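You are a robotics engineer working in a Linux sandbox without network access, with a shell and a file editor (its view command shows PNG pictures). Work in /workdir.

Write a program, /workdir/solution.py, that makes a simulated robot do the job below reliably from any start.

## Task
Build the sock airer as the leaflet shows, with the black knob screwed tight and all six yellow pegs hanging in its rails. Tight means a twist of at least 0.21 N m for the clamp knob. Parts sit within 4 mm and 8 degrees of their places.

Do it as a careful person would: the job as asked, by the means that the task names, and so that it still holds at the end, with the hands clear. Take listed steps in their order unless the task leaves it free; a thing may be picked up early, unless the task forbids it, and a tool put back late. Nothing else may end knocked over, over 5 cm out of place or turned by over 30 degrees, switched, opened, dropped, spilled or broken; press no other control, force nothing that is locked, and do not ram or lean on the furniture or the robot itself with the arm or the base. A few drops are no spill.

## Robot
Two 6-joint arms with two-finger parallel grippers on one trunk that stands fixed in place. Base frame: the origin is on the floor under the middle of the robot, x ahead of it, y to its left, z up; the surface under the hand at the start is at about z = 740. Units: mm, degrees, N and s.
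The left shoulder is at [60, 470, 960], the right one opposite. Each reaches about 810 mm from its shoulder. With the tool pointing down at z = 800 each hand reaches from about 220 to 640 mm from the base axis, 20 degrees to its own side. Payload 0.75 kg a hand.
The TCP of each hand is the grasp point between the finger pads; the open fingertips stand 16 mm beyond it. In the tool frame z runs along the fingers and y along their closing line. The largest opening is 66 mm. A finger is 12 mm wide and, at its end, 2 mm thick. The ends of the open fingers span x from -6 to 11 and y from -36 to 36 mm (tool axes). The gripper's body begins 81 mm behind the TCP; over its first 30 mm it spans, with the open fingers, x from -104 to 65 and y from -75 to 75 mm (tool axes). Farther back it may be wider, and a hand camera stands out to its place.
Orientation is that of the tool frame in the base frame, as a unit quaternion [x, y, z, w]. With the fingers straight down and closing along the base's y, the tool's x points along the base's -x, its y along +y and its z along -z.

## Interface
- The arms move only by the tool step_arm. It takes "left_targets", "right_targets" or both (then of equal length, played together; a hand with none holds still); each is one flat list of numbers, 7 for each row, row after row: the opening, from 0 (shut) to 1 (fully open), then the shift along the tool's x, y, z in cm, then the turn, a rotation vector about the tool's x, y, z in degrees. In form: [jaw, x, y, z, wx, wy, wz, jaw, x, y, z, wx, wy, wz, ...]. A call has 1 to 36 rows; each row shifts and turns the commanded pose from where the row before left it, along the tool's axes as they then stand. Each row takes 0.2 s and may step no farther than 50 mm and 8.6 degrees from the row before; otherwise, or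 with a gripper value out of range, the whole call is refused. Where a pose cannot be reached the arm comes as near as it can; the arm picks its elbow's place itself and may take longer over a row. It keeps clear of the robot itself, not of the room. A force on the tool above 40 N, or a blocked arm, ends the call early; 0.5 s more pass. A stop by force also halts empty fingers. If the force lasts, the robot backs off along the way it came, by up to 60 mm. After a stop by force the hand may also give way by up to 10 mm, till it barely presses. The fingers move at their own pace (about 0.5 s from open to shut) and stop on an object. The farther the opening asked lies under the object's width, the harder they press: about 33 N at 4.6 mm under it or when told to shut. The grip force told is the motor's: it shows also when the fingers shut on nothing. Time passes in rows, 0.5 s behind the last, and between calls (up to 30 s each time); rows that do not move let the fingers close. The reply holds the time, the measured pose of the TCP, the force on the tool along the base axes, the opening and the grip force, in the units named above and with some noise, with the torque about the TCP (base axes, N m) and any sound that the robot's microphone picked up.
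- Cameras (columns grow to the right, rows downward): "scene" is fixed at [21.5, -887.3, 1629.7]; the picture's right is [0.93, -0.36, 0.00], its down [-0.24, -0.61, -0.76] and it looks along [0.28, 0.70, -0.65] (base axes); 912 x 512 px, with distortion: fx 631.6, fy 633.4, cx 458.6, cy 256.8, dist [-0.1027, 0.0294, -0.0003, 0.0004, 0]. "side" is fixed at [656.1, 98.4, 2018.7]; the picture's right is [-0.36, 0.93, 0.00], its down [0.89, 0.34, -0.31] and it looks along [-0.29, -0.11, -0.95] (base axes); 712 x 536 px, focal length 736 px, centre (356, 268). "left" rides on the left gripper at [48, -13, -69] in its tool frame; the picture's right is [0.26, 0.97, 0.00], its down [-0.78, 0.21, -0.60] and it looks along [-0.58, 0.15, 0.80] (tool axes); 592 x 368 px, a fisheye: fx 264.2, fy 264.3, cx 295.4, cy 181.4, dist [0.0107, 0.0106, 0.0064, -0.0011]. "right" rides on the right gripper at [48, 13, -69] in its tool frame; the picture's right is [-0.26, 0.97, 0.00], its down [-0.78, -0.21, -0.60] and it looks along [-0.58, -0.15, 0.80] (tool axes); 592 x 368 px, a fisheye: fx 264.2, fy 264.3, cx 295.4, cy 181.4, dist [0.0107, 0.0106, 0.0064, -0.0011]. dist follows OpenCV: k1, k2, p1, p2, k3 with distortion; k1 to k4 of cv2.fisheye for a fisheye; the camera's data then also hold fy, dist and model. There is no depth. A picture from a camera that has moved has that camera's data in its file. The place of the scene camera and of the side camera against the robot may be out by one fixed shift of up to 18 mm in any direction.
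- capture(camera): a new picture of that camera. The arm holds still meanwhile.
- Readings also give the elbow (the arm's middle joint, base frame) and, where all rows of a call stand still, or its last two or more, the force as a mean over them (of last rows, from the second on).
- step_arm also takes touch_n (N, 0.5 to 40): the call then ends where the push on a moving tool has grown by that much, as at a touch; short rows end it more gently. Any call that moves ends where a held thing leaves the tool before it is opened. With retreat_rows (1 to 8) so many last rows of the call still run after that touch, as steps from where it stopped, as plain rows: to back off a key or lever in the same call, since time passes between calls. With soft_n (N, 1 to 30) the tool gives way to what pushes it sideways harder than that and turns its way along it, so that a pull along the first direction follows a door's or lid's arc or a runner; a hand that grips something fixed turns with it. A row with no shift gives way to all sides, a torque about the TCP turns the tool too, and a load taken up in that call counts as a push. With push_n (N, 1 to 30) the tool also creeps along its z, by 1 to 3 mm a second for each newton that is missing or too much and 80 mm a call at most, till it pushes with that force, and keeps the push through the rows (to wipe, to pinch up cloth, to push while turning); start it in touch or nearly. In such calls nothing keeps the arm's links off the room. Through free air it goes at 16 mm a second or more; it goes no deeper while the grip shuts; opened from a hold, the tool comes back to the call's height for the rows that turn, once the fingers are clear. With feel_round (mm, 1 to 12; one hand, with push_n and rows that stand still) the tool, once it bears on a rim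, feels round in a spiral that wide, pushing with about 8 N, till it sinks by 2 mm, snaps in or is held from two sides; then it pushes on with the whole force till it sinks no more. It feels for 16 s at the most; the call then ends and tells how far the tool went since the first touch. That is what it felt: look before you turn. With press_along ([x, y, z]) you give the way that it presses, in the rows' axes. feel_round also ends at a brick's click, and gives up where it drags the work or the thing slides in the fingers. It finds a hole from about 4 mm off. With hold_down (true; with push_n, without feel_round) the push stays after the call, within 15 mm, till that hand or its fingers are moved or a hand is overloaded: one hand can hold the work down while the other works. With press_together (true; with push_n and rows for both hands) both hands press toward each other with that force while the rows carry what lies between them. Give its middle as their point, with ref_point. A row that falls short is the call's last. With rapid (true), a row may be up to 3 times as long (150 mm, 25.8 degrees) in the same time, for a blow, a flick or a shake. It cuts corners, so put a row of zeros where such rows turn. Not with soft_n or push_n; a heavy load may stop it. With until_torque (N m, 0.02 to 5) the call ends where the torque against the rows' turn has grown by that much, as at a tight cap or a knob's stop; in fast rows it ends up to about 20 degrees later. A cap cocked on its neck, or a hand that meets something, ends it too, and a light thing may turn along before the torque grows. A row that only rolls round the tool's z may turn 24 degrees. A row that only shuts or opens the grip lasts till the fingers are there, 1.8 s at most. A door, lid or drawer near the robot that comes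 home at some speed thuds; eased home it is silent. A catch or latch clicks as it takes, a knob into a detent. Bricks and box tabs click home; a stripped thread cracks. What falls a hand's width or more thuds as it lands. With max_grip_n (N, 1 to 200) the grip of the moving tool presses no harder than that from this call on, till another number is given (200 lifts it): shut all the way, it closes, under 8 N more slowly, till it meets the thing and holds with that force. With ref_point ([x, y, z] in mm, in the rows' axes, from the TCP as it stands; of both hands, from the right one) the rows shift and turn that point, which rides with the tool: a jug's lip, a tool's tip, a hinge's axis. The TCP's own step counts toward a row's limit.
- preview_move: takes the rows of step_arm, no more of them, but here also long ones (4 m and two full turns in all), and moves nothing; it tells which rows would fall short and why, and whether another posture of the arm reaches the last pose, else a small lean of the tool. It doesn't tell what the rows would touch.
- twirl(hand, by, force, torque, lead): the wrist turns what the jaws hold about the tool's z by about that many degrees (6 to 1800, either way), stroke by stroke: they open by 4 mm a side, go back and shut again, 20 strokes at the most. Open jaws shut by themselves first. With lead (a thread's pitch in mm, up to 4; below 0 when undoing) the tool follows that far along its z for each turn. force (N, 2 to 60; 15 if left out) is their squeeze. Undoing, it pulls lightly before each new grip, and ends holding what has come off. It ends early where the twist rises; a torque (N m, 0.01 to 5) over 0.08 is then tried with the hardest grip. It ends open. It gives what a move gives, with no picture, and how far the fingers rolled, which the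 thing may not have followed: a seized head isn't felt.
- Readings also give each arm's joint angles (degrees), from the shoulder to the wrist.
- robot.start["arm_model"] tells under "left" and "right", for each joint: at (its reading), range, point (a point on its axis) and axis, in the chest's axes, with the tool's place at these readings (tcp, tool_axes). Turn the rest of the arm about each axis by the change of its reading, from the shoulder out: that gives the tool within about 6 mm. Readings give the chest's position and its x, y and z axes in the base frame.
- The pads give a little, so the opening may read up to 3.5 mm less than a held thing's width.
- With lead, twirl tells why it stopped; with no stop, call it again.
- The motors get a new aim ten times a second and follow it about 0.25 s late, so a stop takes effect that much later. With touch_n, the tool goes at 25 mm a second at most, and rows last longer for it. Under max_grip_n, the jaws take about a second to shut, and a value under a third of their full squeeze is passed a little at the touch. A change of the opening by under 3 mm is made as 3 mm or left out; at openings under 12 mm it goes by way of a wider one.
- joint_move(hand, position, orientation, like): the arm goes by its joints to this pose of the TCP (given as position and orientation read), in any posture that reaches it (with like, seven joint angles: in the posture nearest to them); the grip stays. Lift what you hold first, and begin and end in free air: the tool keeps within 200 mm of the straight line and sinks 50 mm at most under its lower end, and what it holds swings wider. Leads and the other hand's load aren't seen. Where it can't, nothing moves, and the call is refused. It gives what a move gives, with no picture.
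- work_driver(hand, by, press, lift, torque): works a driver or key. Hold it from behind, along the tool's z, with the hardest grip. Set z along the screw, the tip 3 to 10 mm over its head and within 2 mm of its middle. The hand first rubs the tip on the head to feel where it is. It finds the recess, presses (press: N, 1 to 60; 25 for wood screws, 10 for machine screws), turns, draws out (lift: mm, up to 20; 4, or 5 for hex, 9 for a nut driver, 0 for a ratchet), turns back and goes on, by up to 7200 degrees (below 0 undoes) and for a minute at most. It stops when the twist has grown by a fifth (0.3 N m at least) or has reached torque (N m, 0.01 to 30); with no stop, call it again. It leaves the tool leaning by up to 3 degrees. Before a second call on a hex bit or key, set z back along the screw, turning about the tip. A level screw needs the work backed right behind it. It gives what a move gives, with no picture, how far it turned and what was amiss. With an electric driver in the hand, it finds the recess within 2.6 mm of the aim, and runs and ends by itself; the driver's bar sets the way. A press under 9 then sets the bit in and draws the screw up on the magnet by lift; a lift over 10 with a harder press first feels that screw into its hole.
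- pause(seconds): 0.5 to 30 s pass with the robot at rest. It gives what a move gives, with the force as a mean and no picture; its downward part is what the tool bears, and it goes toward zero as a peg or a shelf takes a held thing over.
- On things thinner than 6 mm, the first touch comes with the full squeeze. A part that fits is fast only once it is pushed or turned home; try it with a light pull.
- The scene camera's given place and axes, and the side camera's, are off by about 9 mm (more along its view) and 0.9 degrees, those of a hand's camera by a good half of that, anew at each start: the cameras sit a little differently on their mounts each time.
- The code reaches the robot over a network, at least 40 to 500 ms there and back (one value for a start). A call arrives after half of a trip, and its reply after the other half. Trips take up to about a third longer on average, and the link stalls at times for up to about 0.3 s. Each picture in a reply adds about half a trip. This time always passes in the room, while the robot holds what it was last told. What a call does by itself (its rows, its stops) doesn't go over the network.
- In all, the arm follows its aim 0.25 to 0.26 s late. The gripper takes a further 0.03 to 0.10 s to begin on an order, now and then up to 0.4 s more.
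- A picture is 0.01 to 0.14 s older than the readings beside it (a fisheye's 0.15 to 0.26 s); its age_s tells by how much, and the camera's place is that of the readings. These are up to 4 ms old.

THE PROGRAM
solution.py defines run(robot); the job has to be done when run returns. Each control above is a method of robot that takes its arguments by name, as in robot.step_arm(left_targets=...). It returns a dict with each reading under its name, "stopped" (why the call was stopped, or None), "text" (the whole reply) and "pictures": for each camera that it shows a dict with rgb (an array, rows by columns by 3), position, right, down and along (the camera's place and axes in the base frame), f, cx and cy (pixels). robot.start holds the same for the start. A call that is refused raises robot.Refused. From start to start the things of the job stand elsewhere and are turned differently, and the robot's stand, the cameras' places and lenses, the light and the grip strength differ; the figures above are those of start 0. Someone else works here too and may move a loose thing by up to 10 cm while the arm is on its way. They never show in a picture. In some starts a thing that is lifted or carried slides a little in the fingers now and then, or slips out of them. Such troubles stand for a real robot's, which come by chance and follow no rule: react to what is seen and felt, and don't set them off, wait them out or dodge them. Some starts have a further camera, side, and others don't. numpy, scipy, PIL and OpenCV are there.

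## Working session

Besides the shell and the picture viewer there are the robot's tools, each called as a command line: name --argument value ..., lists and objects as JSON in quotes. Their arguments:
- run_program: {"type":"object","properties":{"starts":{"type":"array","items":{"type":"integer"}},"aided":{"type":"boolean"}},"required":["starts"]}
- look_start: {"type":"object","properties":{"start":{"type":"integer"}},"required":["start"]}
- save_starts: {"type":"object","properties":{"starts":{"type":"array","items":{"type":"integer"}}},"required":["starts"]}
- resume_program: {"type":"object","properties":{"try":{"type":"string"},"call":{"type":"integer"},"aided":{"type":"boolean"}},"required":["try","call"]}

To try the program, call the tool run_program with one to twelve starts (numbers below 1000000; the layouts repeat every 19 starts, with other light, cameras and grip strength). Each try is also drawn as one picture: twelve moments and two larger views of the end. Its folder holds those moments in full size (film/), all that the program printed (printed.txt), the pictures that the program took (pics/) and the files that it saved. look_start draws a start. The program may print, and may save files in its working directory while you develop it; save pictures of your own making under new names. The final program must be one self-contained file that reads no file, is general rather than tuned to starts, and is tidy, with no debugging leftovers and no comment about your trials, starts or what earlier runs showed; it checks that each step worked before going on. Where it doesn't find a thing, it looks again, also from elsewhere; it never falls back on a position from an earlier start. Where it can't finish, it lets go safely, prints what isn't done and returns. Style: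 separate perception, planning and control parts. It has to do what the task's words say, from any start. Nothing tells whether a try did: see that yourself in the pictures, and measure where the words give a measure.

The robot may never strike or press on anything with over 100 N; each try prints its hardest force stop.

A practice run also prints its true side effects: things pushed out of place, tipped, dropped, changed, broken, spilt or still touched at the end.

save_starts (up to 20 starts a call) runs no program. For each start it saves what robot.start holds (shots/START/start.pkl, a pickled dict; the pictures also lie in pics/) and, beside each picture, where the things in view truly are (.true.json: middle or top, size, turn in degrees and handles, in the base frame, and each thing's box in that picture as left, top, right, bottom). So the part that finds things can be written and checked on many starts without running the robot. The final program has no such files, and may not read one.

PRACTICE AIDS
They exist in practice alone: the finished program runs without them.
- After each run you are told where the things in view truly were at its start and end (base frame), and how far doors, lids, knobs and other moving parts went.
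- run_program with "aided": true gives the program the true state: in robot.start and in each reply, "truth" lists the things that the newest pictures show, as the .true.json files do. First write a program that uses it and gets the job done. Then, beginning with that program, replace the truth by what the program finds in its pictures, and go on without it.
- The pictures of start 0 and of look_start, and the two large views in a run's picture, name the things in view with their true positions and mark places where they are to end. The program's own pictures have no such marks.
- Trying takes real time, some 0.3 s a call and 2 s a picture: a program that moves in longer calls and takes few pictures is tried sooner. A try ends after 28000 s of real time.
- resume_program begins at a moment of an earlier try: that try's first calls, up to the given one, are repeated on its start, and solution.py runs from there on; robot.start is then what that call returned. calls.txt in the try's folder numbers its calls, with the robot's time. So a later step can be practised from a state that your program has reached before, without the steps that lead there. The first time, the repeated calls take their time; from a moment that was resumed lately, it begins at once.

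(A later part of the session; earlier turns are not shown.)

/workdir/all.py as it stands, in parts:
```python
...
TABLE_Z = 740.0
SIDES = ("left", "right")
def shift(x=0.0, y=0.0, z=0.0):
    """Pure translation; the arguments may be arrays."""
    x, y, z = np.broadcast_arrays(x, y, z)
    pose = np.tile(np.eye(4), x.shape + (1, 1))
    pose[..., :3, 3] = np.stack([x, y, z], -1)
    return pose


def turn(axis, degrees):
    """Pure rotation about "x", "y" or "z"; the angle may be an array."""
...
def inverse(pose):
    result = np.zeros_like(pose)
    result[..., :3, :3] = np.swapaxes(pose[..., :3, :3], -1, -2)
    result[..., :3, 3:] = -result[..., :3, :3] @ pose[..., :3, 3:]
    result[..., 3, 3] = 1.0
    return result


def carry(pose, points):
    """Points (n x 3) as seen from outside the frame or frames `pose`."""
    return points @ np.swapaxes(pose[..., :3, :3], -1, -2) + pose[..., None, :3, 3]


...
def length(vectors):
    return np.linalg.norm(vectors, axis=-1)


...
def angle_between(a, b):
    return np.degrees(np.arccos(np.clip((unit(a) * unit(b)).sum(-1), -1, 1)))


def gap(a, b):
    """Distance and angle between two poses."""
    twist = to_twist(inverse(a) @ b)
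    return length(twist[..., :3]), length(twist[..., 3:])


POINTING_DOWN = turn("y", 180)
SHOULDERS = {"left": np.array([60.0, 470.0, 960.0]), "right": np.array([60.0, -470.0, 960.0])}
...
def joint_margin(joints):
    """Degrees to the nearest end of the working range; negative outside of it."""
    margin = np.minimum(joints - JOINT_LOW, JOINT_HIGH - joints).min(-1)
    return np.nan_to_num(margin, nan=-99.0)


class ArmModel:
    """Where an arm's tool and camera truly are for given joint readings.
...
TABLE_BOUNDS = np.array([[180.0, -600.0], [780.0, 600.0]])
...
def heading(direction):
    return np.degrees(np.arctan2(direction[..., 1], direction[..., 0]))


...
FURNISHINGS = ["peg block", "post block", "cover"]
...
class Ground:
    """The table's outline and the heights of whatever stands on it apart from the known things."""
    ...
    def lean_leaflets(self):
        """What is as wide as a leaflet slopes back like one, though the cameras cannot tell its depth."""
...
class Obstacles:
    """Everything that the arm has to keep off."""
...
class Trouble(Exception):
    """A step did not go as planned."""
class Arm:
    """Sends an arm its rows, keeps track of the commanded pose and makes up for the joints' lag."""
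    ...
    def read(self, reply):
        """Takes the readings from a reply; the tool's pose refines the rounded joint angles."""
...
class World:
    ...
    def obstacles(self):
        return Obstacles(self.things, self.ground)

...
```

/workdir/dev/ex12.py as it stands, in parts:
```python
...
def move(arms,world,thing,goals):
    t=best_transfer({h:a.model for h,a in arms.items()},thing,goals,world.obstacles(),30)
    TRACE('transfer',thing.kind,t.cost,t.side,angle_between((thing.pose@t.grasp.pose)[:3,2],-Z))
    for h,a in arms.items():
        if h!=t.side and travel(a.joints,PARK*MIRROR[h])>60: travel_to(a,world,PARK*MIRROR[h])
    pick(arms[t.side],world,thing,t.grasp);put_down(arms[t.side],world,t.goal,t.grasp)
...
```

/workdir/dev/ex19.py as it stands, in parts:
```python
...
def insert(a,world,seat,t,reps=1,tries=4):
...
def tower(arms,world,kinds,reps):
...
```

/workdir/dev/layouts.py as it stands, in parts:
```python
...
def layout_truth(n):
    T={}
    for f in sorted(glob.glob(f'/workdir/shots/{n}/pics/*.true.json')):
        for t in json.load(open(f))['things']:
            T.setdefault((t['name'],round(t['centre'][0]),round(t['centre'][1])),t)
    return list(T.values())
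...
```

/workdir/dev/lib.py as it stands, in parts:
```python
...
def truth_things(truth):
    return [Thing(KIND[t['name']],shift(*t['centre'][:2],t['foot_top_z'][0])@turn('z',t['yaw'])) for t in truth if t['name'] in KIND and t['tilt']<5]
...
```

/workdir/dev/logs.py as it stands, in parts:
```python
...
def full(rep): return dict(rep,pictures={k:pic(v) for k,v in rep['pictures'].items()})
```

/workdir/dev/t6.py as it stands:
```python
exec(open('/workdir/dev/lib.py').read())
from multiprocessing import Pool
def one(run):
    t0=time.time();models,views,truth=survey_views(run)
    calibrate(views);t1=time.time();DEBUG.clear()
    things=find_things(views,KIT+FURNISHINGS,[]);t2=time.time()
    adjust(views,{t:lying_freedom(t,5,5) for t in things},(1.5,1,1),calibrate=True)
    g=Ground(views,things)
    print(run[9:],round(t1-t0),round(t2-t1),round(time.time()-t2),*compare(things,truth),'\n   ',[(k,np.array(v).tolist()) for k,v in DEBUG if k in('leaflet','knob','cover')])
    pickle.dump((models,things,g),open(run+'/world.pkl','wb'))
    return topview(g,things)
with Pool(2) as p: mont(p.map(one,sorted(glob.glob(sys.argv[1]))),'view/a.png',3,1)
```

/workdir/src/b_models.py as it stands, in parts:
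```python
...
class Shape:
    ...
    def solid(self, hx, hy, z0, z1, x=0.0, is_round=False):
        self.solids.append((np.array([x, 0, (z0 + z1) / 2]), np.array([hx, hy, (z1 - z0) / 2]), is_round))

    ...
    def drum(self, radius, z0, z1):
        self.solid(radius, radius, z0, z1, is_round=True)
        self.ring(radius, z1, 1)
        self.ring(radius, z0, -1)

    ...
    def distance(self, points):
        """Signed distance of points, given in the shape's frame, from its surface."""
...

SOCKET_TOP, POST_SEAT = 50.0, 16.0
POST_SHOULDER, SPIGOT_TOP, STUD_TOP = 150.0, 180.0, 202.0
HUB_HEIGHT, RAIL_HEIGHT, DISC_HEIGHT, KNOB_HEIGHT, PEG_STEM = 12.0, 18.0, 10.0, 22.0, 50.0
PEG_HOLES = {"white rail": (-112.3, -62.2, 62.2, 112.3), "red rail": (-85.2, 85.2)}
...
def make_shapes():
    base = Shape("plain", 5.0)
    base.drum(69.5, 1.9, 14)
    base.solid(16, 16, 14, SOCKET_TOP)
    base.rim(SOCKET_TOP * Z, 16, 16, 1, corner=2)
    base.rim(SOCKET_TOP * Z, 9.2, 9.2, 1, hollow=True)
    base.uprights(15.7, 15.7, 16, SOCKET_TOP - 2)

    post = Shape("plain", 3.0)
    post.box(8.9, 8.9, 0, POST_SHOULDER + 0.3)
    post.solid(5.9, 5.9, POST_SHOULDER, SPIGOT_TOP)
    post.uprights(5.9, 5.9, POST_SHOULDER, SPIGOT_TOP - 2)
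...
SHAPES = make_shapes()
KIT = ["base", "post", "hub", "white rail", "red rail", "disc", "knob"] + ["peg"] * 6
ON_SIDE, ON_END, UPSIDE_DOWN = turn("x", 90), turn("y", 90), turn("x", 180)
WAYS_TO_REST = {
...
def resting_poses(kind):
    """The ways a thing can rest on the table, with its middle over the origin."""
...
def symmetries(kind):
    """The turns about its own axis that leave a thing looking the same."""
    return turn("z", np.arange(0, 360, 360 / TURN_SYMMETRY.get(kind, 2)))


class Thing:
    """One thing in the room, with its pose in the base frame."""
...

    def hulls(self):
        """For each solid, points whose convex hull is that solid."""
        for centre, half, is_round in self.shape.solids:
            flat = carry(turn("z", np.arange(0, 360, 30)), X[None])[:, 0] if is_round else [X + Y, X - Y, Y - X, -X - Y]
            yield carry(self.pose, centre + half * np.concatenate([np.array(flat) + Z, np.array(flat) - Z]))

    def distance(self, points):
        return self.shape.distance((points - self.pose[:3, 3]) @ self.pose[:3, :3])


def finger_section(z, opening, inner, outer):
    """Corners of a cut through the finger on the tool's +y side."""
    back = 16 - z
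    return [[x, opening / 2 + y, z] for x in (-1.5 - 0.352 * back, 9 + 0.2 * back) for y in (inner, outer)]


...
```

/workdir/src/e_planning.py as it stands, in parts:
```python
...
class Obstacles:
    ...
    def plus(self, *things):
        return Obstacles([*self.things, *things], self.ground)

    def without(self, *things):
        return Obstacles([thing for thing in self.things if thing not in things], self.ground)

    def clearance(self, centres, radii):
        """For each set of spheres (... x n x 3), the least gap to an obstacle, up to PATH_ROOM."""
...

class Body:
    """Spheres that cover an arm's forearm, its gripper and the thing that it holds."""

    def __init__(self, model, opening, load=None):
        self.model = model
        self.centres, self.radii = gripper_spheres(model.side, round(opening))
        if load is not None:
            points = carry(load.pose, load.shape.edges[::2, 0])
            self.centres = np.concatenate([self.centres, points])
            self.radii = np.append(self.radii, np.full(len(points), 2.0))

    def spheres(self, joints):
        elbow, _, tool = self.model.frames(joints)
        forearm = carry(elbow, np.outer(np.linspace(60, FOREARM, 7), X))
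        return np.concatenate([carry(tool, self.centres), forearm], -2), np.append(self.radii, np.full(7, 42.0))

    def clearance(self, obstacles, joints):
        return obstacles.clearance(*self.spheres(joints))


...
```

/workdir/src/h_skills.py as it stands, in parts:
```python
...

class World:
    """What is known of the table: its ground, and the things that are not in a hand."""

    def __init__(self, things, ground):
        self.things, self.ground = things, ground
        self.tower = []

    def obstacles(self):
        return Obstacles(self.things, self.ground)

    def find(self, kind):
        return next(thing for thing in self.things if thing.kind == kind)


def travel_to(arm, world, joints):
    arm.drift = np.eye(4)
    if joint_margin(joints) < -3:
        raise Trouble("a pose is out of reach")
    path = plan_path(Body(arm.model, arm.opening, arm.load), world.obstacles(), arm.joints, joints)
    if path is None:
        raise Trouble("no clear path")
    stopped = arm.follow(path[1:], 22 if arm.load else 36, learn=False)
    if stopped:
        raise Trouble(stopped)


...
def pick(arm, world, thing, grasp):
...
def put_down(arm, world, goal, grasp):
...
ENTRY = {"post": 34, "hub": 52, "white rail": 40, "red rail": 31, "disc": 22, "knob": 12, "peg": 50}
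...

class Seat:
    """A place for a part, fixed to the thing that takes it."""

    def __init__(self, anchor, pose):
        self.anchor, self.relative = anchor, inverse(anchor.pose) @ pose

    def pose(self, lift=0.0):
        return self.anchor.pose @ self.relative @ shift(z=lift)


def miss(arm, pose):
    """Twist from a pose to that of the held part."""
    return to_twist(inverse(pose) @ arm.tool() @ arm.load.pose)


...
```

```bash
cd /workdir; cp -r src dev/src_ctx3; cat > src/f_grasps.py <<'EOF'


# ======================================================================================
# Planning: grasps, moves, and the site to build on
# ======================================================================================

Grasp = collections.namedtuple("Grasp", "pose width opening")
Move = collections.namedtuple("Move", "cost side thing grasp goal is_final")

PAD = np.array([3.8, 0.0, 11.0])
BACK_OFF, TABLE_RISE = 45.0, 30.0
SQUARE, ROUND = np.arange(0, 360, 90), np.arange(0, 360, 15)
TABLE_WEIGHT, SEAT_WEIGHT, RELAY_COST, DEAD_END = 0.5, 1.5, 3.0, 60.0

# For each kind: the points where the pads may go, the closing directions, and the widths there.
GRIPS = {
    "base": ([(0, 0, 36)], SQUARE, 32),
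    "post": ([(0, 0, 135), (0, 0, 100), (0, 0, 65)], SQUARE, 18),
    "hub": ([(0, 0, 8)], SQUARE, 54),
    "white rail": ([(x, 0, 9) for x in (28, -28, 40, -40)], (0, 180), 25),
    "red rail": ([(x, 0, 9) for x in (28, -28, 40, -40)], (0, 180), 25),
    "disc": ([(0, 0, 7.5)], ROUND, 49.5),
    "knob": ([(0, 0, 13)], ROUND, 31),
    "peg": ([(0, 0, 58)], SQUARE, 19),
}
# How far above its seat a part is brought.
RISE = {"base": 0, "post": 48, "hub": 64, "white rail": 52, "red rail": 52, "disc": 34, "knob": 22, "peg": 62}


@functools.cache
def grasps_of(kind):
    """Tool poses in the thing's frame, their tilts, and how much each is disliked."""
    points, yaws, _ = GRIPS[kind]
    grasps = []
    for (rank, point), yaw, tilt in itertools.product(enumerate(points), yaws, np.arange(-135, 136, 7.5)):
        pad = PAD * Z if (kind, tilt) == ("knob", 0) else PAD
        pose = shift(*point) @ turn("z", yaw) @ POINTING_DOWN @ turn("y", tilt) @ shift(*-pad)
        lowest = carry(pose, np.array(finger_section(16, 0, 0, 0)))[:, 2].min()
        grasps.append((shift(z=max(0, 2.5 - lowest)) @ pose, tilt, 0.4 * (rank // 2 if "rail" in kind else rank)))
    return [np.array(column) for column in zip(*grasps)]


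def make_grasp(kind, index):
    width = GRIPS[kind][2]
    return Grasp(grasps_of(kind)[0][index], width, min(width + 13, 66))


def seating_grasps(kind):
    """Which grasps may seat a part: the knob is turned about the tool's own axis."""
    return np.abs(grasps_of(kind)[1]) <= (0 if kind == "knob" else 60)


def rise_of(thing):
    """How far a thing has to be lifted to come free."""
    return TABLE_RISE if thing.lowest() < TABLE_Z + 3 else RISE[thing.kind]


def strain(model, tools, rise):
    """How awkward it is for an arm to work at tool poses and above them; inf where it cannot."""
    joints = model.joints(np.array([tools, shift(z=rise) @ tools, tools @ shift(z=-BACK_OFF)]))
    margin = joint_margin(joints).min(0)
    stretch = np.maximum(75 - joints[..., 2].min(0), 0)
    camera_on_top = tools[..., 2, 0] > 0.05
    cost = (stretch / 14) ** 2 + 8 / (np.abs(margin) + 3) + (angle_between(tools[..., :3, 2], -Z) / 25) ** 2 + 0.6 * camera_on_top
    return np.where((margin > 1) & (np.abs(joints - joints[0]).max((0, -1)) < 40), cost, np.inf)


def handling_costs(model, thing, obstacles, rise, allowed=True):
    """For each grasp, the cost of taking or leaving the thing where it is; inf where impossible."""
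    tools = thing.pose @ grasps_of(thing.kind)[0]
    costs = np.where(allowed, strain(model, tools, rise), np.inf)
    able = np.isfinite(costs)
    if able.any():
        tools = tools[able]
        stations = [shift(z=rise * k) @ tools for k in (0, 0.3, 0.6, 1)] + [tools @ shift(z=-BACK_OFF * k) for k in (0.4, 1)]
        body = Body(model, make_grasp(thing.kind, 0).opening)
        room = body.clearance(obstacles.plus(thing), np.nan_to_num(model.joints(np.array(stations))))
        lowest = room.min(0)
        costs[able] += np.where(lowest > 0, 4 / (np.abs(lowest) + 1) + 8 / (np.abs(room[[3, 5]].min(0)) + 2), np.inf)
    return costs


def taking_costs(models, thing, obstacles):
    """The cost of taking the thing, for each arm and grasp."""
    others, dislike = obstacles.without(thing), grasps_of(thing.kind)[2]
    return np.array([TABLE_WEIGHT * handling_costs(models[side], thing, others, rise_of(thing)) + dislike for side in SIDES])


def seating_costs(models, kind, goals, obstacles):
    """The cost of seating a part, for each goal, arm and grasp."""
    return SEAT_WEIGHT * np.array([[handling_costs(models[side], Thing(kind, goal), obstacles, RISE[kind], seating_grasps(kind))
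                                    for side in SIDES] for goal in goals])


def cheapest(costs, thing, goals, is_final):
    """The move that belongs to the least of costs given for each goal, arm and grasp."""
    goal, side, grasp = np.unravel_index(costs.argmin(), costs.shape)
    return Move(costs.min(), SIDES[side], thing, make_grasp(thing.kind, grasp), goals[goal], is_final)


def free_places(thing, obstacles):
    """Upright poses of the thing on free parts of the table, and how crowded each is."""
    room = FloorRoom(obstacles)
    yaws = np.arange(0, 360 / min(len(symmetries(thing.kind)), 4), 15 if len(symmetries(thing.kind)) <= 4 else 90)
    upright = turn("z", yaws) @ resting_poses(thing.kind)[0]
    poses = (shift(*room.places(20, 3).T)[:, None] @ upright).reshape(-1, 4, 4)
    gaps = room.at(carry(poses, thing.shape.edges[::5, 0])).min(1)
    return poses[gaps > 10], 40 / np.minimum(gaps[gaps > 10], 45)


def best_relay(models, thing, taking, seating, obstacles):
    """The best way to put the thing down elsewhere, given the costs of taking it and of seating it later."""
    others = obstacles.without(thing)
    places, crowding = free_places(thing, others)
    grasps, _, dislike = grasps_of(thing.kind)
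    seating = seating + dislike
    useful = np.isfinite([taking, seating]).any(0)

    def total(handling):
        onward = np.minimum((handling + seating).min((-1, -2)), DEAD_END + np.minimum(handling.min(-1), 9).sum(-1))
        return handling + taking + onward[..., None, None] + RELAY_COST

    handling = np.full((len(places), *taking.shape), np.inf)
    for k, side in enumerate(SIDES):
        handling[:, k, useful[k]] = TABLE_WEIGHT * strain(models[side], places[:, None] @ grasps[useful[k]], TABLE_RISE)
    outlook = total(handling).min((1, 2)) + crowding
    best = Move(np.inf, None, thing, None, None, False)
    for tried in range(120):
        if not len(places) or outlook.min() + tried / 8 >= best.cost:
            break
        k = outlook.argmin()
        there = Thing(thing.kind, places[k])
        checked = TABLE_WEIGHT * np.array([handling_costs(models[side], there, others, TABLE_RISE, useful[s])
                                           for s, side in enumerate(SIDES)])
        best = min(best, cheapest(total(checked)[None] + crowding[k], thing, places[[k]], False), key=lambda move: move.cost)
        outlook[length(places[:, :2, 3] - places[k, :2, 3]) < 1] += 0.5
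        outlook[k] = np.inf
    return best


def best_move(models, things, goals, obstacles, relay_cost=0.0):
    """The best next move to bring one of the things to one of the goals, directly or by way of the table."""
    seating = seating_costs(models, things[0].kind, goals, obstacles.without(*things[:len(things) == 1]))
    taking = [taking_costs(models, thing, obstacles) for thing in things]
    moves = [cheapest(seating + costs, thing, goals, True) for thing, costs in zip(things, taking)]
    handiest = int(np.argmin([costs.min() for costs in taking]))
    if min(move.cost for move in moves) > seating.min() + taking[handiest].min() + RELAY_COST + relay_cost:
        relay = best_relay(models, things[handiest], taking[handiest], seating.min(0), obstacles)
        moves.append(relay._replace(cost=relay.cost + relay_cost))
    return min(moves, key=lambda move: move.cost)


def way_of_base(start, goal):
    """Poses of the base as it slides straight from one pose to another."""
    steps = np.linspace(0, 1, int(gap(start, goal)[0] / 20) + 2)
    yaw = heading((inverse(start) @ goal)[:3, 0])
    return shift(*np.outer(steps, goal[:3, 3] - start[:3, 3]).T) @ start @ turn("z", steps * yaw)


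def best_slide(models, base, site, obstacles):
    """The best arm and grasp to slide the base to the site."""
    goals = np.array([goal for goal in site @ symmetries("base") if gap(base.pose, goal)[1] < 80])
    others = obstacles.without(base)
    costs = [[np.mean([handling_costs(models[side], Thing("base", pose), others, 0) for pose in way_of_base(base.pose, goal)], 0)
              + gap(base.pose, goal)[1] / 30 for side in SIDES] for goal in goals]
    return cheapest(np.array(costs), base, goals, True)


def lies_in_way(thing, places):
    """Whether the base would touch the thing, for each way (... x n x 2) that its middle may take."""
    outline = carry(thing.pose, thing.shape.edges[::3, 0])[:, :2]
    return length(places[..., None, :] - outline).min((-1, -2)) < BASE_RADIUS + 8


def rank_sites(models, base, loose, fixed):
    """Poses for the base, the best first: all seats are easy to reach, and little has to be cleared away."""
    room, start = FloorRoom(fixed), base.pose[:2, 3]
    places = room.places(BASE_RADIUS + 4, 2)
    places = np.concatenate([[start], places[length(places - start) < 260]])
    ways = start + (places - start)[:, None] * np.linspace(0, 1, 12)[:, None]
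    is_open = room.at(ways).min(1) >= min(BASE_RADIUS + 4, room.at(start) - 2)
    places, ways = places[is_open], ways[is_open]
    costs = length(places - start) / 60 + 6 / (room.at(places) - BASE_RADIUS + 1).clip(2)
    costs += sum(lies_in_way(thing, ways) * RELAY_COST * (1 + thing.shape.radius / 100) for thing in loose)
    sites = shift(*places.T, TABLE_Z)[:, None] @ turn("z", np.arange(0, 180, 15))
    costs = costs[:, None]
    for part in AIRER[1:]:
        grasps, tilts, dislike = grasps_of(part.kind)
        grasps = grasps[seating_grasps(part.kind) & np.isin(tilts, (0, -15, -30, -45)) & (dislike == 0)]
        tools = sites[:, :, None] @ part.pose @ grasps[::1 + 2 * (len(grasps) > 50)]
        middle = np.mean([thing.middle() for thing in loose if thing.kind == part.kind] or [base.middle()], 0)
        costs = costs + np.min([SEAT_WEIGHT * strain(models[side], tools, RISE[part.kind]).min(-1)
                                + RELAY_COST * (length((middle - SHOULDERS[side])[:2]) > 640) for side in SIDES], 0).clip(0, DEAD_END)
    return sites.reshape(-1, 4, 4)[np.argsort(costs.ravel())]
EOF
python - <<'EOF'
import re
p='/workdir/src/b_models.py';s=open(p).read()
s=s.replace("SOCKET_TOP, POST_SEAT = 50.0, 16.0","BASE_RADIUS, PLATE_TOP, SOCKET_TOP, POST_SEAT = 70.0, 14.0, 50.0, 16.0")
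s=s.replace("base.drum(69.5, 1.9, 14)\n    base.solid(16, 16, 14, SOCKET_TOP)","base.drum(BASE_RADIUS - 0.5, 1.9, PLATE_TOP)\n    base.solid(16, 16, PLATE_TOP, SOCKET_TOP)")
s=s.replace('''    def hulls(self):''','''    def lowest(self):
        return carry(self.pose, self.shape.edges[:, 0])[:, 2].min()

    def hulls(self):''')
s=s.replace('''def finger_section(''','''def make_airer():
    """The parts in the leaflet's order, placed in the frame of the airer's base."""
    hub = POST_SEAT + POST_SHOULDER
    rails = {"white rail": shift(z=hub + HUB_HEIGHT), "red rail": shift(z=hub + HUB_HEIGHT) @ turn("z", 90)}
    disc = hub + HUB_HEIGHT + RAIL_HEIGHT
    stack = {"base": np.eye(4), "post": shift(z=POST_SEAT), "hub": shift(z=hub), **rails,
             "disc": shift(z=disc), "knob": shift(z=disc + DISC_HEIGHT)}
    pegs = [Thing("peg", pose @ shift(x, 0, RAIL_HEIGHT - PEG_STEM)) for name, pose in rails.items() for x in PEG_HOLES[name]]
    return [Thing(kind, pose) for kind, pose in stack.items()] + pegs


AIRER = make_airer()
KIT = [part.kind for part in AIRER]


def finger_section(''',1)
s=s.replace('''KIT = ["base", "post", "hub", "white rail", "red rail", "disc", "knob"] + ["peg"] * 6\n''','')
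open(p,'w').write(s)
p='/workdir/src/e_planning.py';s=open(p).read()
s=s.replace('''class Body:''','''class FloorRoom:
    """A map of how far each place on the table is from its edges and from what stands on or over it."""

    def __init__(self, obstacles):
        self.step, self.origin = obstacles.ground.step, obstacles.ground.origin
        free = (obstacles.ground.table & (obstacles.ground.heights == 0)).astype(np.uint8)
        for hull in (hull for thing in obstacles.things for hull in thing.hulls()):
            cells = np.round((hull[:, :2] - self.origin) / self.step).astype(np.int32)
            cv2.fillConvexPoly(free, cv2.convexHull(cells[:, ::-1].copy()), 0)
        self.room = (ndimage.distance_transform_edt(np.pad(free, 1))[1:-1, 1:-1] - 0.5) * self.step

    def at(self, points):
        cells = (points[..., :2] - self.origin) / self.step
        return ndimage.map_coordinates(self.room, cells.reshape(-1, 2).T, order=1).reshape(cells.shape[:-1])

    def places(self, least, stride):
        """Places with at least that much room, on every `stride`-th cell."""
        return self.origin + np.argwhere(self.room[::stride, ::stride] >= least) * stride * self.step


class Body:''')
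open(p,'w').write(s)
EOF
sed -i "s/if k in('leaflet','knob','cover')/if k in('knob',)/" dev/t6.py; time python dev/t6.py 'runs/007_*'
```

```text
start123456 10 11 5 n=15 gauge [5.18 5.69] 0.3 [] 
    [('knob', [[1.25, 0.5], [1.12, 0.79]])]
start2 10 10 3 n=16 gauge [-1.97 -4.76] -0.3 [] 
    [('knob', [[1.23, 0.46], [1.04, 0.8]])]
start3 10 9 3 n=16 gauge [-2.36 -5.68] -0.3 ['disc 2.8mm -2deg up1.0/0', 'white rail 4.5mm 1deg up-1.0/0', 'peg 2.8mm 1deg up1.0/0', 'knob 2.7mm 3deg up1.0/0'] 
    [('knob', [[1.24, 0.36], [1.17, 0.68]])]
start39 12 9 3 n=16 gauge [ 1.16 -2.2 ] 0.0 [] 
    [('knob', [[1.22, 0.44], [1.02, 0.76], [0.99, 0.27]])]
start6 10 10 4 n=16 gauge [-2.   -0.33] 0.0 [] 
    [('knob', [[1.25, 0.45], [1.2, 0.78]])]
start7 10 9 3 n=16 gauge [-9.88 -1.63] -0.1 [] 
    [('knob', [[1.29, 0.49], [1.2, 0.79]])]
start1007 11 11 5 n=15 gauge [-2.42  2.15] 0.4 ['peg 1.4mm 90deg up1.0/0'] 
    [('knob', [[1.15, 0.42], [1.01, 0.69], [0.98, 0.23], [0.97, 0.25]])]
start11 10 9 4 n=14 gauge [-1.26 -4.22] -0.5 ['peg 1.4mm 78deg up1.0/0'] 
    [('knob', [[0.97, 0.26], [0.96, 0.23], [0.92, 0.31], [0.92, 0.26]])]
start4 10 9 5 n=16 gauge [-1.25 -4.73] -0.1 [] 
    [('knob', [[1.27, 0.49], [1.06, 0.79]])]
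start5 10 9 4 n=16 gauge [2.76 2.87] 0.2 [] 
    [('knob', [[1.23, 0.42], [1.12, 0.76]])]
start8 10 9 4 n=16 gauge [ 1.   -0.14] -0.1 ['peg 1.4mm -86deg up1.0/0', 'peg 1.8mm 90deg up1.0/0'] 
    [('knob', [[1.2, 0.42], [1.0, 0.67]])]
start9 9 10 3 n=16 gauge [-2.97 -2.16] -0.2 [] 
    [('knob', [[1.23, 0.42], [1.21, 0.76]])]
real	2m23.054s
user	4m37.248s
sys	0m4.130s
```

View /workdir/view/a.png

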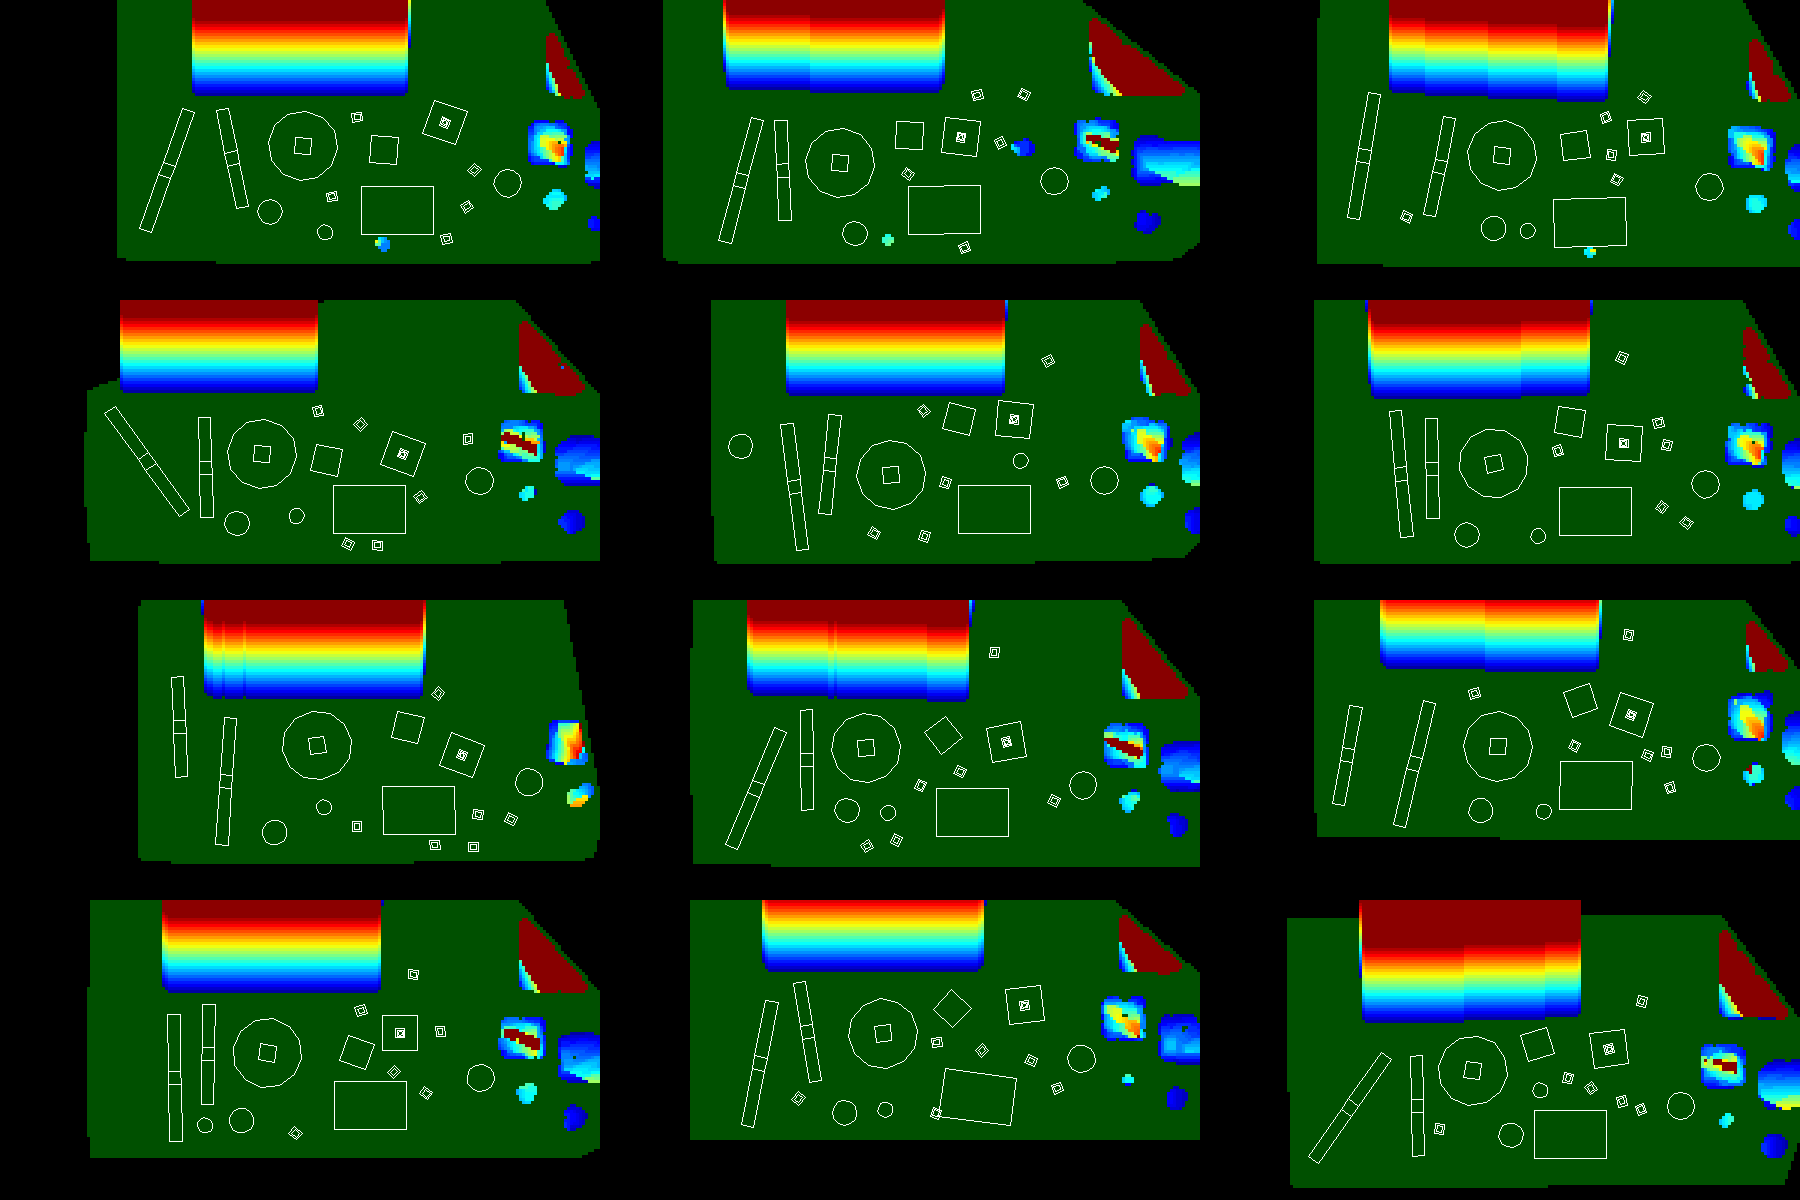

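```bash
cd /workdir; python - <<'EOF'
p='/workdir/src/f_grasps.py';s=open(p).read()
s=s.replace('"cost side thing grasp goal is_final"','"cost side thing grasp goal"')
s=s.replace('''def seating_costs(models, kind, goals, obstacles):
    """The cost of seating a part, for each goal, arm and grasp."""
    return SEAT_WEIGHT * np.array([[handling_costs(models[side], Thing(kind, goal), obstacles, RISE[kind], seating_grasps(kind))
                                    for side in SIDES] for goal in goals])
''','''def seating_costs(models, seats, obstacles):
    """The cost of seating a part, for each seat, arm and grasp."""
    kind = seats[0].kind
    return SEAT_WEIGHT * np.array([[handling_costs(models[side], Thing(kind, seat.pose()), obstacles, RISE[kind], seating_grasps(kind))
                                    for side in SIDES] for seat in seats])
''')
s=s.replace("def cheapest(costs, thing, goals, is_final):","def cheapest(costs, thing, goals):").replace("goals[goal], is_final)","goals[goal])")
s=s.replace("None, None, False)","None, None)").replace("places[[k]], False)","places[[k]])").replace("base, goals, True)","base, goals)")
a=s.index("def best_move(");b=s.index("def way_of_base")
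s=s[:a]+'''def best_move(models, things, seats, obstacles, relay_cost):
    """The best next move to bring one of the things to one of the seats, directly or by way of the table."""
    seating = seating_costs(models, seats, obstacles.without(*things[:len(things) == 1]))
    taking = [taking_costs(models, thing, obstacles) for thing in things]
    moves = [cheapest(seating + costs, thing, seats) for thing, costs in zip(things, taking)]
    handiest = int(np.argmin([costs.min() for costs in taking]))
    if min(move.cost for move in moves) > seating.min() + taking[handiest].min() + RELAY_COST + relay_cost:
        relay = best_relay(models, things[handiest], taking[handiest], seating.min(0), obstacles)
        moves.append(relay._replace(cost=relay.cost + relay_cost))
    return min(moves, key=lambda move: move.cost)


'''+s[b:]
s=s.replace('''# ======================================================================================
# Planning: grasps, moves''','''# ======================================================================================
# Planning: grasps, moves''')
open(p,'w').write(s)
EOF
cat > src/e_world.py <<'EOF'


class Seat:
    """The place of the airer's part number `index`, fixed to the part that takes it."""

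    def __init__(self, index, anchor, relative):
        self.index, self.kind, self.anchor, self.relative = index, KIT[index], anchor, relative

    def pose(self, lift=0.0):
        return self.anchor.pose @ self.relative @ shift(z=lift)


class World:
    """What is known of the table: its ground, the things that are not in a hand, and what is built.

    `tower` maps numbers of the airer's parts to things; `site` is where its base is to stand.
    """

    def __init__(self, things, ground):
        self.things, self.ground = things, ground
        self.tower, self.site = {}, None

    def obstacles(self):
        return Obstacles(self.things, self.ground)

    def loose(self, *kinds):
        return [thing for thing in self.things if thing.kind in (kinds or KIT) and thing not in self.tower.values()]

    def missing(self):
        return list((collections.Counter(KIT + FURNISHINGS) - collections.Counter(thing.kind for thing in self.things)).elements())

    def open_places(self):
        return [index for index in range(len(AIRER)) if index not in self.tower]

    def planned(self, index):
        """A part of the airer where it is going to be."""
        return Thing(KIT[index], (self.tower[0].pose if self.tower else self.site) @ AIRER[index].pose)

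    def seats(self, *indices):
        """The seats of parts, one for each way round that a part can go."""
        seats = []
        for index in indices:
            holder = HOLDERS[index]
            anchor = self.tower.get(holder) or self.planned(holder)
            ways = symmetries(KIT[index])
            seats += [Seat(index, anchor, inverse(AIRER[holder].pose) @ AIRER[index].pose @ way) for way in ways[::len(ways) // 8 or 1]]
        return seats

    def add(self, thing, seat):
        """Counts a thing as built in."""
        thing.pose = seat.anchor.pose @ inverse(AIRER[HOLDERS[seat.index]].pose) @ AIRER[seat.index].pose
        self.tower[seat.index] = thing
EOF
python - <<'EOF'
p='/workdir/src/b_models.py';s=open(p).read()
s=s.replace("KIT = [part.kind for part in AIRER]\n","KIT = [part.kind for part in AIRER]\nHOLDERS = [None, 0, 1, 1, 1, 1, 1, 3, 3, 3, 3, 4, 4]\n")
open(p,'w').write(s)
p='/workdir/src/h_skills.py';s=open(p).read()
a=s.index("class World:");b=s.index("def travel_to");s=s[:a]+s[b:]
a=s.index("class Seat:");b=s.index("def miss(");s=s[:a]+s[b:]
open(p,'w').write(s)
EOF
cat > src/j_job.py <<'EOF'


# ======================================================================================
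# The job
# ======================================================================================

PARKED = np.array([5.0, -25.0, 110.0, 0.0, 90.0, 0.0])
POST, KNOB = KIT.index("post"), KIT.index("knob")


class Job:
    """Decides what to do next from what is known, and does it."""

    def __init__(self, robot):
        self.arms = {side: Arm(robot, side) for side in SIDES}
        self.models = {side: arm.model for side, arm in self.arms.items()}
        self.world = None

    def arm_for(self, move):
        """The arm that makes a move, once the other is out of the way."""
        for side, arm in self.arms.items():
            if side != move.side:
                park(arm, self.world)
        return self.arms[move.side]

    def relay(self, move):
        arm = self.arm_for(move)
        pick(arm, self.world, move.thing, move.grasp)
        put_down(arm, self.world, move.goal)

    def slide(self, move):
        slide_base(self.arm_for(move), self.world, move.thing, move.grasp, move.goal)

    def seat(self, move):
        arm = self.arm_for(move)
        pick(arm, self.world, move.thing, move.grasp)
        insert(arm, self.world, move.goal)

    def future(self):
        """What is still to be built, and the base on its way to the site."""
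        world = self.world
        way = [] if world.tower else way_of_base(world.loose("base")[0].pose, world.site)[::2]
        return [world.planned(index) for index in world.open_places()] + [Thing("base", pose) for pose in way]

    def set_aside(self, thing, depth=0):
        """Puts a loose part where it hinders nothing and is handy later."""
        world, models = self.world, self.models
        seats = world.seats(*[index for index in world.open_places() if KIT[index] == thing.kind])
        seating = seating_costs(models, seats, Obstacles([], world.ground)).min(0)
        taking = taking_costs(models, thing, world.obstacles())
        later = [part for part in self.future() if part.kind in ("base", "post") or thing.kind != "post"]
        move = best_relay(models, thing, taking, seating, world.obstacles().plus(*later))
        TRACE("aside", thing.kind, thing.middle()[:2], move.cost, move.side, move.goal[:2, 3] if move.side else None)
        if np.isfinite(move.cost):
            self.relay(move)
        else:
            self.free([thing], lambda obstacles: taking_costs(models, thing, obstacles).min(), depth)

    def free(self, things, cost_among, depth=0):
        """Moves away the loose part that most hinders the handling of the things."""
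        obstacles = self.world.obstacles()
        near = sorted((other for other in self.world.loose() if other not in things and other.kind != "base"),
                      key=lambda other: min(other.distance(thing.middle()[None])[0] for thing in things))[:5]
        if depth > 2 or not near:
            raise Trouble(f"no way to take the {things[0].kind}")
        costs = [cost_among(obstacles.without(other)) for other in near]
        TRACE("free", things[0].kind, [t.kind for t in near], np.array(costs))
        self.set_aside(near[int(np.argmin(costs))], depth + 1)

    def choose_site(self):
        world, base = self.world, self.world.loose("base")[0]
        loose = [thing for thing in world.loose() if thing is not base]
        fixed = world.obstacles().without(*world.loose())
        for site in rank_sites(self.models, base, loose, fixed)[:60:3]:
            if np.isfinite(best_slide(self.models, base, site, fixed).cost):
                return site
        raise Trouble("no room to build")

    def place_base(self):
        """One step toward having the base where both arms can work on it."""
        world, base = self.world, self.world.loose("base")[0]
        if world.site is None:
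            world.site = self.choose_site()
            TRACE("site", base.pose[:2, 3], world.site[:2, 3], heading(world.site[:3, 0]))
        ways = base.pose @ symmetries("base")
        distances, angles = gap(world.site, ways)
        if distances[0] < 12 and angles.min() < 12:
            base.pose = ways[angles.argmin()]
            world.tower[0] = base
            return
        way = way_of_base(base.pose, world.site)[:, :2, 3]
        blockers = [thing for thing in world.loose() if thing is not base and lies_in_way(thing, way)]
        if blockers:
            return self.set_aside(min(blockers, key=lambda thing: taking_costs(self.models, thing, world.obstacles()).min()))
        move = best_slide(self.models, base, world.site, world.obstacles())
        TRACE("slide", move.cost, move.side)
        if np.isfinite(move.cost):
            self.slide(move)
        else:
            self.free([base], lambda obstacles: best_slide(self.models, base, world.site, obstacles).cost)

    def shut_in_by(self, index):
        """The loose parts that would be hard to take once that part is on."""
        now, part = self.world.obstacles(), self.world.planned(index)
        near = [thing for thing in self.world.loose() if thing.kind != part.kind and length((thing.middle() - part.middle())[:2]) < 280]
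        return [thing for thing in near if taking_costs(self.models, thing, now.plus(part)).min()
                > taking_costs(self.models, thing, now).min() + RELAY_COST]

    def add_part(self, kind):
        """One step toward having the next part of a kind in its seat."""
        world, things = self.world, self.world.loose(kind)
        if not things:
            raise Trouble(f"the {kind} is not to be seen")
        indices = [index for index in world.open_places() if KIT[index] == kind]
        for thing in self.shut_in_by(indices[0]) if kind != "peg" else ():
            return self.set_aside(thing)
        move = best_move(self.models, things, world.seats(*indices), world.obstacles(), 2.0 * self.relays)
        TRACE("move", kind, move.thing.middle()[:2], move.cost, move.side, (move.goal.index if isinstance(move.goal, Seat) else move.goal[:2, 3]) if move.side else None)
        if not np.isfinite(move.cost):
            self.free(things, lambda obstacles: min(taking_costs(self.models, thing, obstacles).min() for thing in things))
        elif isinstance(move.goal, Seat):
            self.seat(move)
            self.relays = 0
        else:
            self.relay(move)
            self.relays += 1
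EOF
cat > dev/sim.py <<'EOF'
exec(open('/workdir/dev/layouts.py').read().split("if __name__")[0])
from multiprocessing import Pool
OUT=[]
def TRACE(*a,**k): OUT.append(' '.join('%.1f'%x if isinstance(x,float) else str(x) for x in a))
def fake_world(n):
    tr=layout_truth(n);things=truth_things(tr)
    for t in tr:
        if t['tilt']>20: things.append(Thing('peg',shift(*t['centre'][:2])@turn('z',t['yaw'])@resting_poses('peg')[1]))
    if not any(t.kind=='post block' for t in things): p=[t for t in things if t.kind=='post'][0];things.append(Thing('post block',p.pose@shift(z=-6)))
    if not any(t.kind=='cover' for t in things): b=[t for t in things if t.kind=='peg block'][0];things.append(Thing('cover',shift(b.pose[0,3]+55,b.pose[1,3]-220,740)))
    c=[t for t in things if t.kind=='cover'][0].pose[:2,3];dx,dy=c-[410,-415]
    g=Ground.__new__(Ground);g.step=6.;g.origin=TABLE_BOUNDS[0];x,y=np.meshgrid(np.arange(180,780,6.),np.arange(-600,600,6.),indexing='ij')
    g.table=(x>255+dx)&(y<350+dy);g.heights=np.zeros(x.shape)
    g.heights[(x>584+dx)&(y>-215+dy)&(y<215+dy)]=20
    g.heights[(abs(x-490-dx)<45)&(abs(y+510-dy)<45)]=270;g.heights[(abs(x-380-dx)<20)&(abs(y+510-dy)<20)]=110;g.heights[(y<-570+dy)]=100;g.heights[(x>580+dx)&(y<-490+dy)]=280
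    g.wall=255+dx+520;g.lean_leaflets();return World(things,g),(dx,dy)
class Sim(Job):
    def __init__(s,w):
        s.models={h:ArmModel(h) for h in SIDES};s.world=w;s.relays=0;s.log=[]
    def info(s,m,pose):
        T=pose@m.grasp.pose;q=s.models[m.side].joints(T);return '%s%.0f/%.0f'%(m.side[0],angle_between(T[:3,2],-Z),q[2])
    def relay(s,m): s.log.append('~'+m.thing.kind[:4]);m.thing.pose=m.goal
    def slide(s,m): s.log.append('slide'+s.info(m,m.goal));m.thing.pose=m.goal
    def seat(s,m): s.log.append(m.thing.kind[:4].upper()+s.info(m,m.goal.pose(ENTRY[m.thing.kind])));s.world.add(m.thing,m.goal)
def one(n):
    OUT.clear();w,d=fake_world(n);j=Sim(w);t0=time.time();err=''
    try:
        for _ in range(45):
            if not w.open_places(): break
            j.place_base() if not w.tower else j.add_part(KIT[w.open_places()[0]])
        else: err='LOOP'
    except Trouble as e: err=str(e)
    open(f'/workdir/view/sim{n}.txt','w').write('\n'.join(OUT))
    return f'{n} {np.round(d,-1)} site {w.site[:2,3]} {heading(w.site[:3,0]):.0f} {time.time()-t0:.0f}s {err} '+' '.join(j.log)
if __name__=='__main__':
    with Pool(2) as p:
        for r in p.imap(one,[int(a) for a in sys.argv[1:]] or range(19)): print(r,flush=True)
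EOF
export OMP_NUM_THREADS=1; timeout 550 python dev/sim.py 0 5
```

```text
0 [0. 0.] site [336. -36.] 150 32s  ~knob ~peg ~disc slider23/99 POSTr8/73 HUBr15/77 WHITl15/66 RED l30/62 DISCr15/72 KNOBr0/56 PEGr0/81 PEGr30/64 PEGr8/61 PEGr8/59 PEGr30/57 PEGr15/50
5 [ 0. 50.] site [348. 156.] 60 31s no way to take the peg ~red  ~disc slidel15/105 ~post ~peg POSTl15/96 ~hub HUBl0/87 ~peg WHITl0/90 RED l15/92 DISCl0/88 ~knob KNOBl0/86 PEGl0/102 PEGl8/88 PEGl23/83 PEGr30/72 ~peg PEGl0/88
```

```bash
cd /workdir; cat view/sim5.txt; export OMP_NUM_THREADS=1; timeout 570 python dev/sim.py 1 2 3 4 6 7 8 9 10 11 12 13 14 15 16 17 18
```

```text
site [484.  68.] [348. 156.] 60.0
aside red rail [459. 186.] 8.7 left [576. 336.]
aside disc [359. 106.] 10.7 left [414. 354.]
slide 3.9 left
move post [ 496. -212.] 11.0 right [288. -42.]
aside peg [301.   7.] 10.0 left [522. 174.]
move post [288. -42.] 4.3 left 1
move hub [510. -87.] 12.8 right [306.  -6.]
move hub [306.  -6.] 3.6 left 2
aside peg [289.  66.] 9.4 left [540. 282.]
move white rail [402. 287.] 3.4 left 3
move red rail [576. 336.] 4.4 left 4
move disc [414. 354.] 3.4 left 5
move knob [355.  24.] 12.6 left [486. 336.]
move knob [486. 336.] 3.3 left 6
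move peg [540. 282.] 3.5 left 12
move peg [522. 174.] 4.0 left 9
move peg [410. -41.] 6.4 left 11
move peg [ 380. -307.] 7.2 right 7
move peg [ 438. -120.] 11.9 right [360.  -6.]
move peg [360.  -6.] 5.5 left 10
move peg [ 675. -187.] inf left 81 [0. 0.] site [348. -36.] 75 21s  ~knob slidel23/69 POSTr8/70 HUBr8/64 WHITl23/63 RED l38/77 DISCl38/83 KNOBr0/53 PEGr0/85 PEGr8/79 PEGr8/59 PEGr23/58 ~peg PEGl15/67 ~peg PEGr30/56
2 [ 0. 50.] site [336.  84.] 45 42s  ~knob ~disc slidel8/95 POSTr30/63 HUBr30/57 WHITl0/74 RED l15/101 DISCl8/79 KNOBl0/72 PEGr15/71 PEGr23/65 PEGl8/94 ~peg PEGl0/70 ~peg ~peg PEGl0/70 ~peg PEGl30/78
3 [0. 0.] site [336.  48.] 60 41s LOOP ~peg slidel15/85 POSTr23/67 HUBr30/72 ~peg WHITl8/71 RED l0/76 DISCl8/70 ~knob ~knob ~knob ~knob ~knob ~knob ~knob ~knob ~knob ~knob ~knob ~knob ~knob ~knob ~knob ~knob ~knob ~knob ~knob ~knob ~knob ~knob ~knob ~knob ~knob ~knob ~knob ~knob ~knob ~knob ~knob ~knob ~knob ~knob ~knob ~knob
4 [  0. -50.] site [336. -96.] 135 17s  ~peg ~knob slider15/105 POSTr0/81 HUBr0/76 WHITl30/68 ~red  RED r15/102 DISCr0/77 KNOBr0/75 PEGr0/94 PEGr0/73 PEGr0/72 PEGr8/69 PEGr23/71 PEGr8/69
6 [50.  0.] site [396. 216.] 60 22s no way to take the peg ~whit slidel23/104 ~post POSTl15/95 ~hub HUBl15/102 WHITl15/89 RED l15/63 DISCl0/89 ~knob KNOBl0/88 ~peg PEGl0/104 ~peg PEGl8/83 ~peg PEGl8/85 ~peg PEGl0/85 PEGl30/89
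7 [ 0. 50.] site [348.  84.] 75 110s LOOP ~disc slidel8/91 POSTr30/63 ~peg HUBr30/57 ~peg WHITl0/78 RED l0/82 DISCl8/78 ~knob KNOBl0/69 PEGl0/86 PEGr15/72 PEGr23/65 ~peg PEGl15/85 ~peg PEGl15/90 ~peg ~peg ~peg ~peg ~peg ~peg ~peg ~peg ~peg ~peg ~peg ~peg ~peg ~peg ~peg ~peg ~peg ~peg ~peg ~peg ~peg ~peg ~peg ~peg ~peg ~peg
8 [50. 50.] site [432. 180.] 45 31s  ~peg ~red  slidel23/110 ~post POSTl15/81 ~peg ~hub HUBl15/89 ~disc WHITl15/75 RED l8/93 DISCl8/79 ~knob KNOBl0/73 PEGl0/92 PEGl8/70 PEGl23/72 ~peg PEGl8/70 ~peg PEGl15/66 ~peg PEGl23/68
9 [-50.  50.] site [288.  12.] 165 31s  ~disc slidel8/81 POSTr15/76 HUBr15/70 WHITl0/69 RED l8/77 DISCl15/78 ~knob KNOBr0/46 PEGr0/75 PEGr8/58 PEGr8/57 PEGr30/56 PEGr38/54 ~peg PEGl30/55
10 [ 50. -50.] site [384. -96.] 135 23s no way to take the peg ~knob ~disc slider15/97 POSTr8/79 HUBr8/74 WHITl23/51 ~red  RED r8/87 DISCr8/72 KNOBr0/64 PEGr0/86 PEGr0/60 PEGr15/61 PEGr8/66 ~peg PEGr30/71
11 [  0. 100.] site [336. 108.] 75 40s LOOP ~disc slidel0/94 POSTr38/67 ~peg HUBr30/49 ~peg WHITl0/86 RED l0/89 DISCl0/79 ~knob ~knob ~knob ~knob ~knob ~knob ~knob ~knob ~knob ~knob ~knob ~knob ~knob ~knob ~knob ~knob ~knob ~knob ~knob ~knob ~knob ~knob ~knob ~knob ~knob ~knob ~knob ~knob ~knob ~knob ~knob ~knob ~knob ~knob ~knob
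12 [ 0. 50.] site [336.  60.] 60 24s  ~knob ~peg slidel23/91 POSTr30/74 ~hub HUBr30/69 WHITl0/71 RED l8/72 DISCl8/73 KNOBl0/64 PEGl0/84 PEGr8/72 PEGl8/76 PEGr23/76 ~peg PEGr38/50 ~peg ~peg ~peg PEGl30/71
13 [0. 0.] site [336.  48.] 60 36s LOOP ~disc slider23/77 POSTr23/67 HUBr23/61 WHITl8/71 RED l0/76 DISCl8/70 ~knob ~knob ~knob ~knob ~knob ~knob ~knob ~knob ~knob ~knob ~knob ~knob ~knob ~knob ~knob ~knob ~knob ~knob ~knob ~knob ~knob ~knob ~knob ~knob ~knob ~knob ~knob ~knob ~knob ~knob ~knob ~knob ~knob ~knob ~knob ~knob ~knob
14 [  0. 150.] site [420. 168.] 60 30s  slidel0/89 ~post POSTl0/80 ~peg HUBl38/81 WHITl0/76 ~peg ~disc RED l0/86 DISCl8/80 ~knob KNOBl0/73 PEGl0/92 PEGl0/72 PEGl8/72 PEGl0/63 PEGr38/67 ~peg PEGl30/79
15 [ 50. -50.] site [384. -96.] 135 24s  ~peg ~knob slider15/97 POSTr15/88 HUBr8/74 WHITl38/71 ~red  RED r8/87 DISCl45/67 KNOBr0/64 PEGr0/86 PEGr0/60 PEGr8/60 PEGr8/58 PEGr30/71 PEGr30/65
16 [0. 0.] site [336. -36.] 150 31s  ~peg ~disc slidel23/76 POSTr8/73 HUBr15/77 WHITl15/66 RED l30/62 DISCr15/72 ~knob KNOBr0/56 PEGr0/81 PEGr30/64 PEGr8/61 PEGr8/59 PEGr8/59 PEGr15/50
17 [0. 0.] site [336. -36.] 150 24s  ~peg ~knob slidel23/76 POSTr8/73 HUBr8/67 ~peg WHITl23/72 RED l15/50 DISCl23/65 KNOBr0/56 PEGr0/81 PEGl23/85 PEGr30/64 PEGr8/61 PEGr8/59 PEGr8/54
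18 [  0. -50.] site [372. -96.] 135 22s  ~peg ~knob slider15/99 POSTr0/74 HUBr8/76 WHITl30/63 ~red  RED r15/97 DISCl45/71 KNOBr0/67 PEGr0/88 PEGr0/64 PEGr0/62 PEGl23/73 PEGr0/60 PEGr23/63
```

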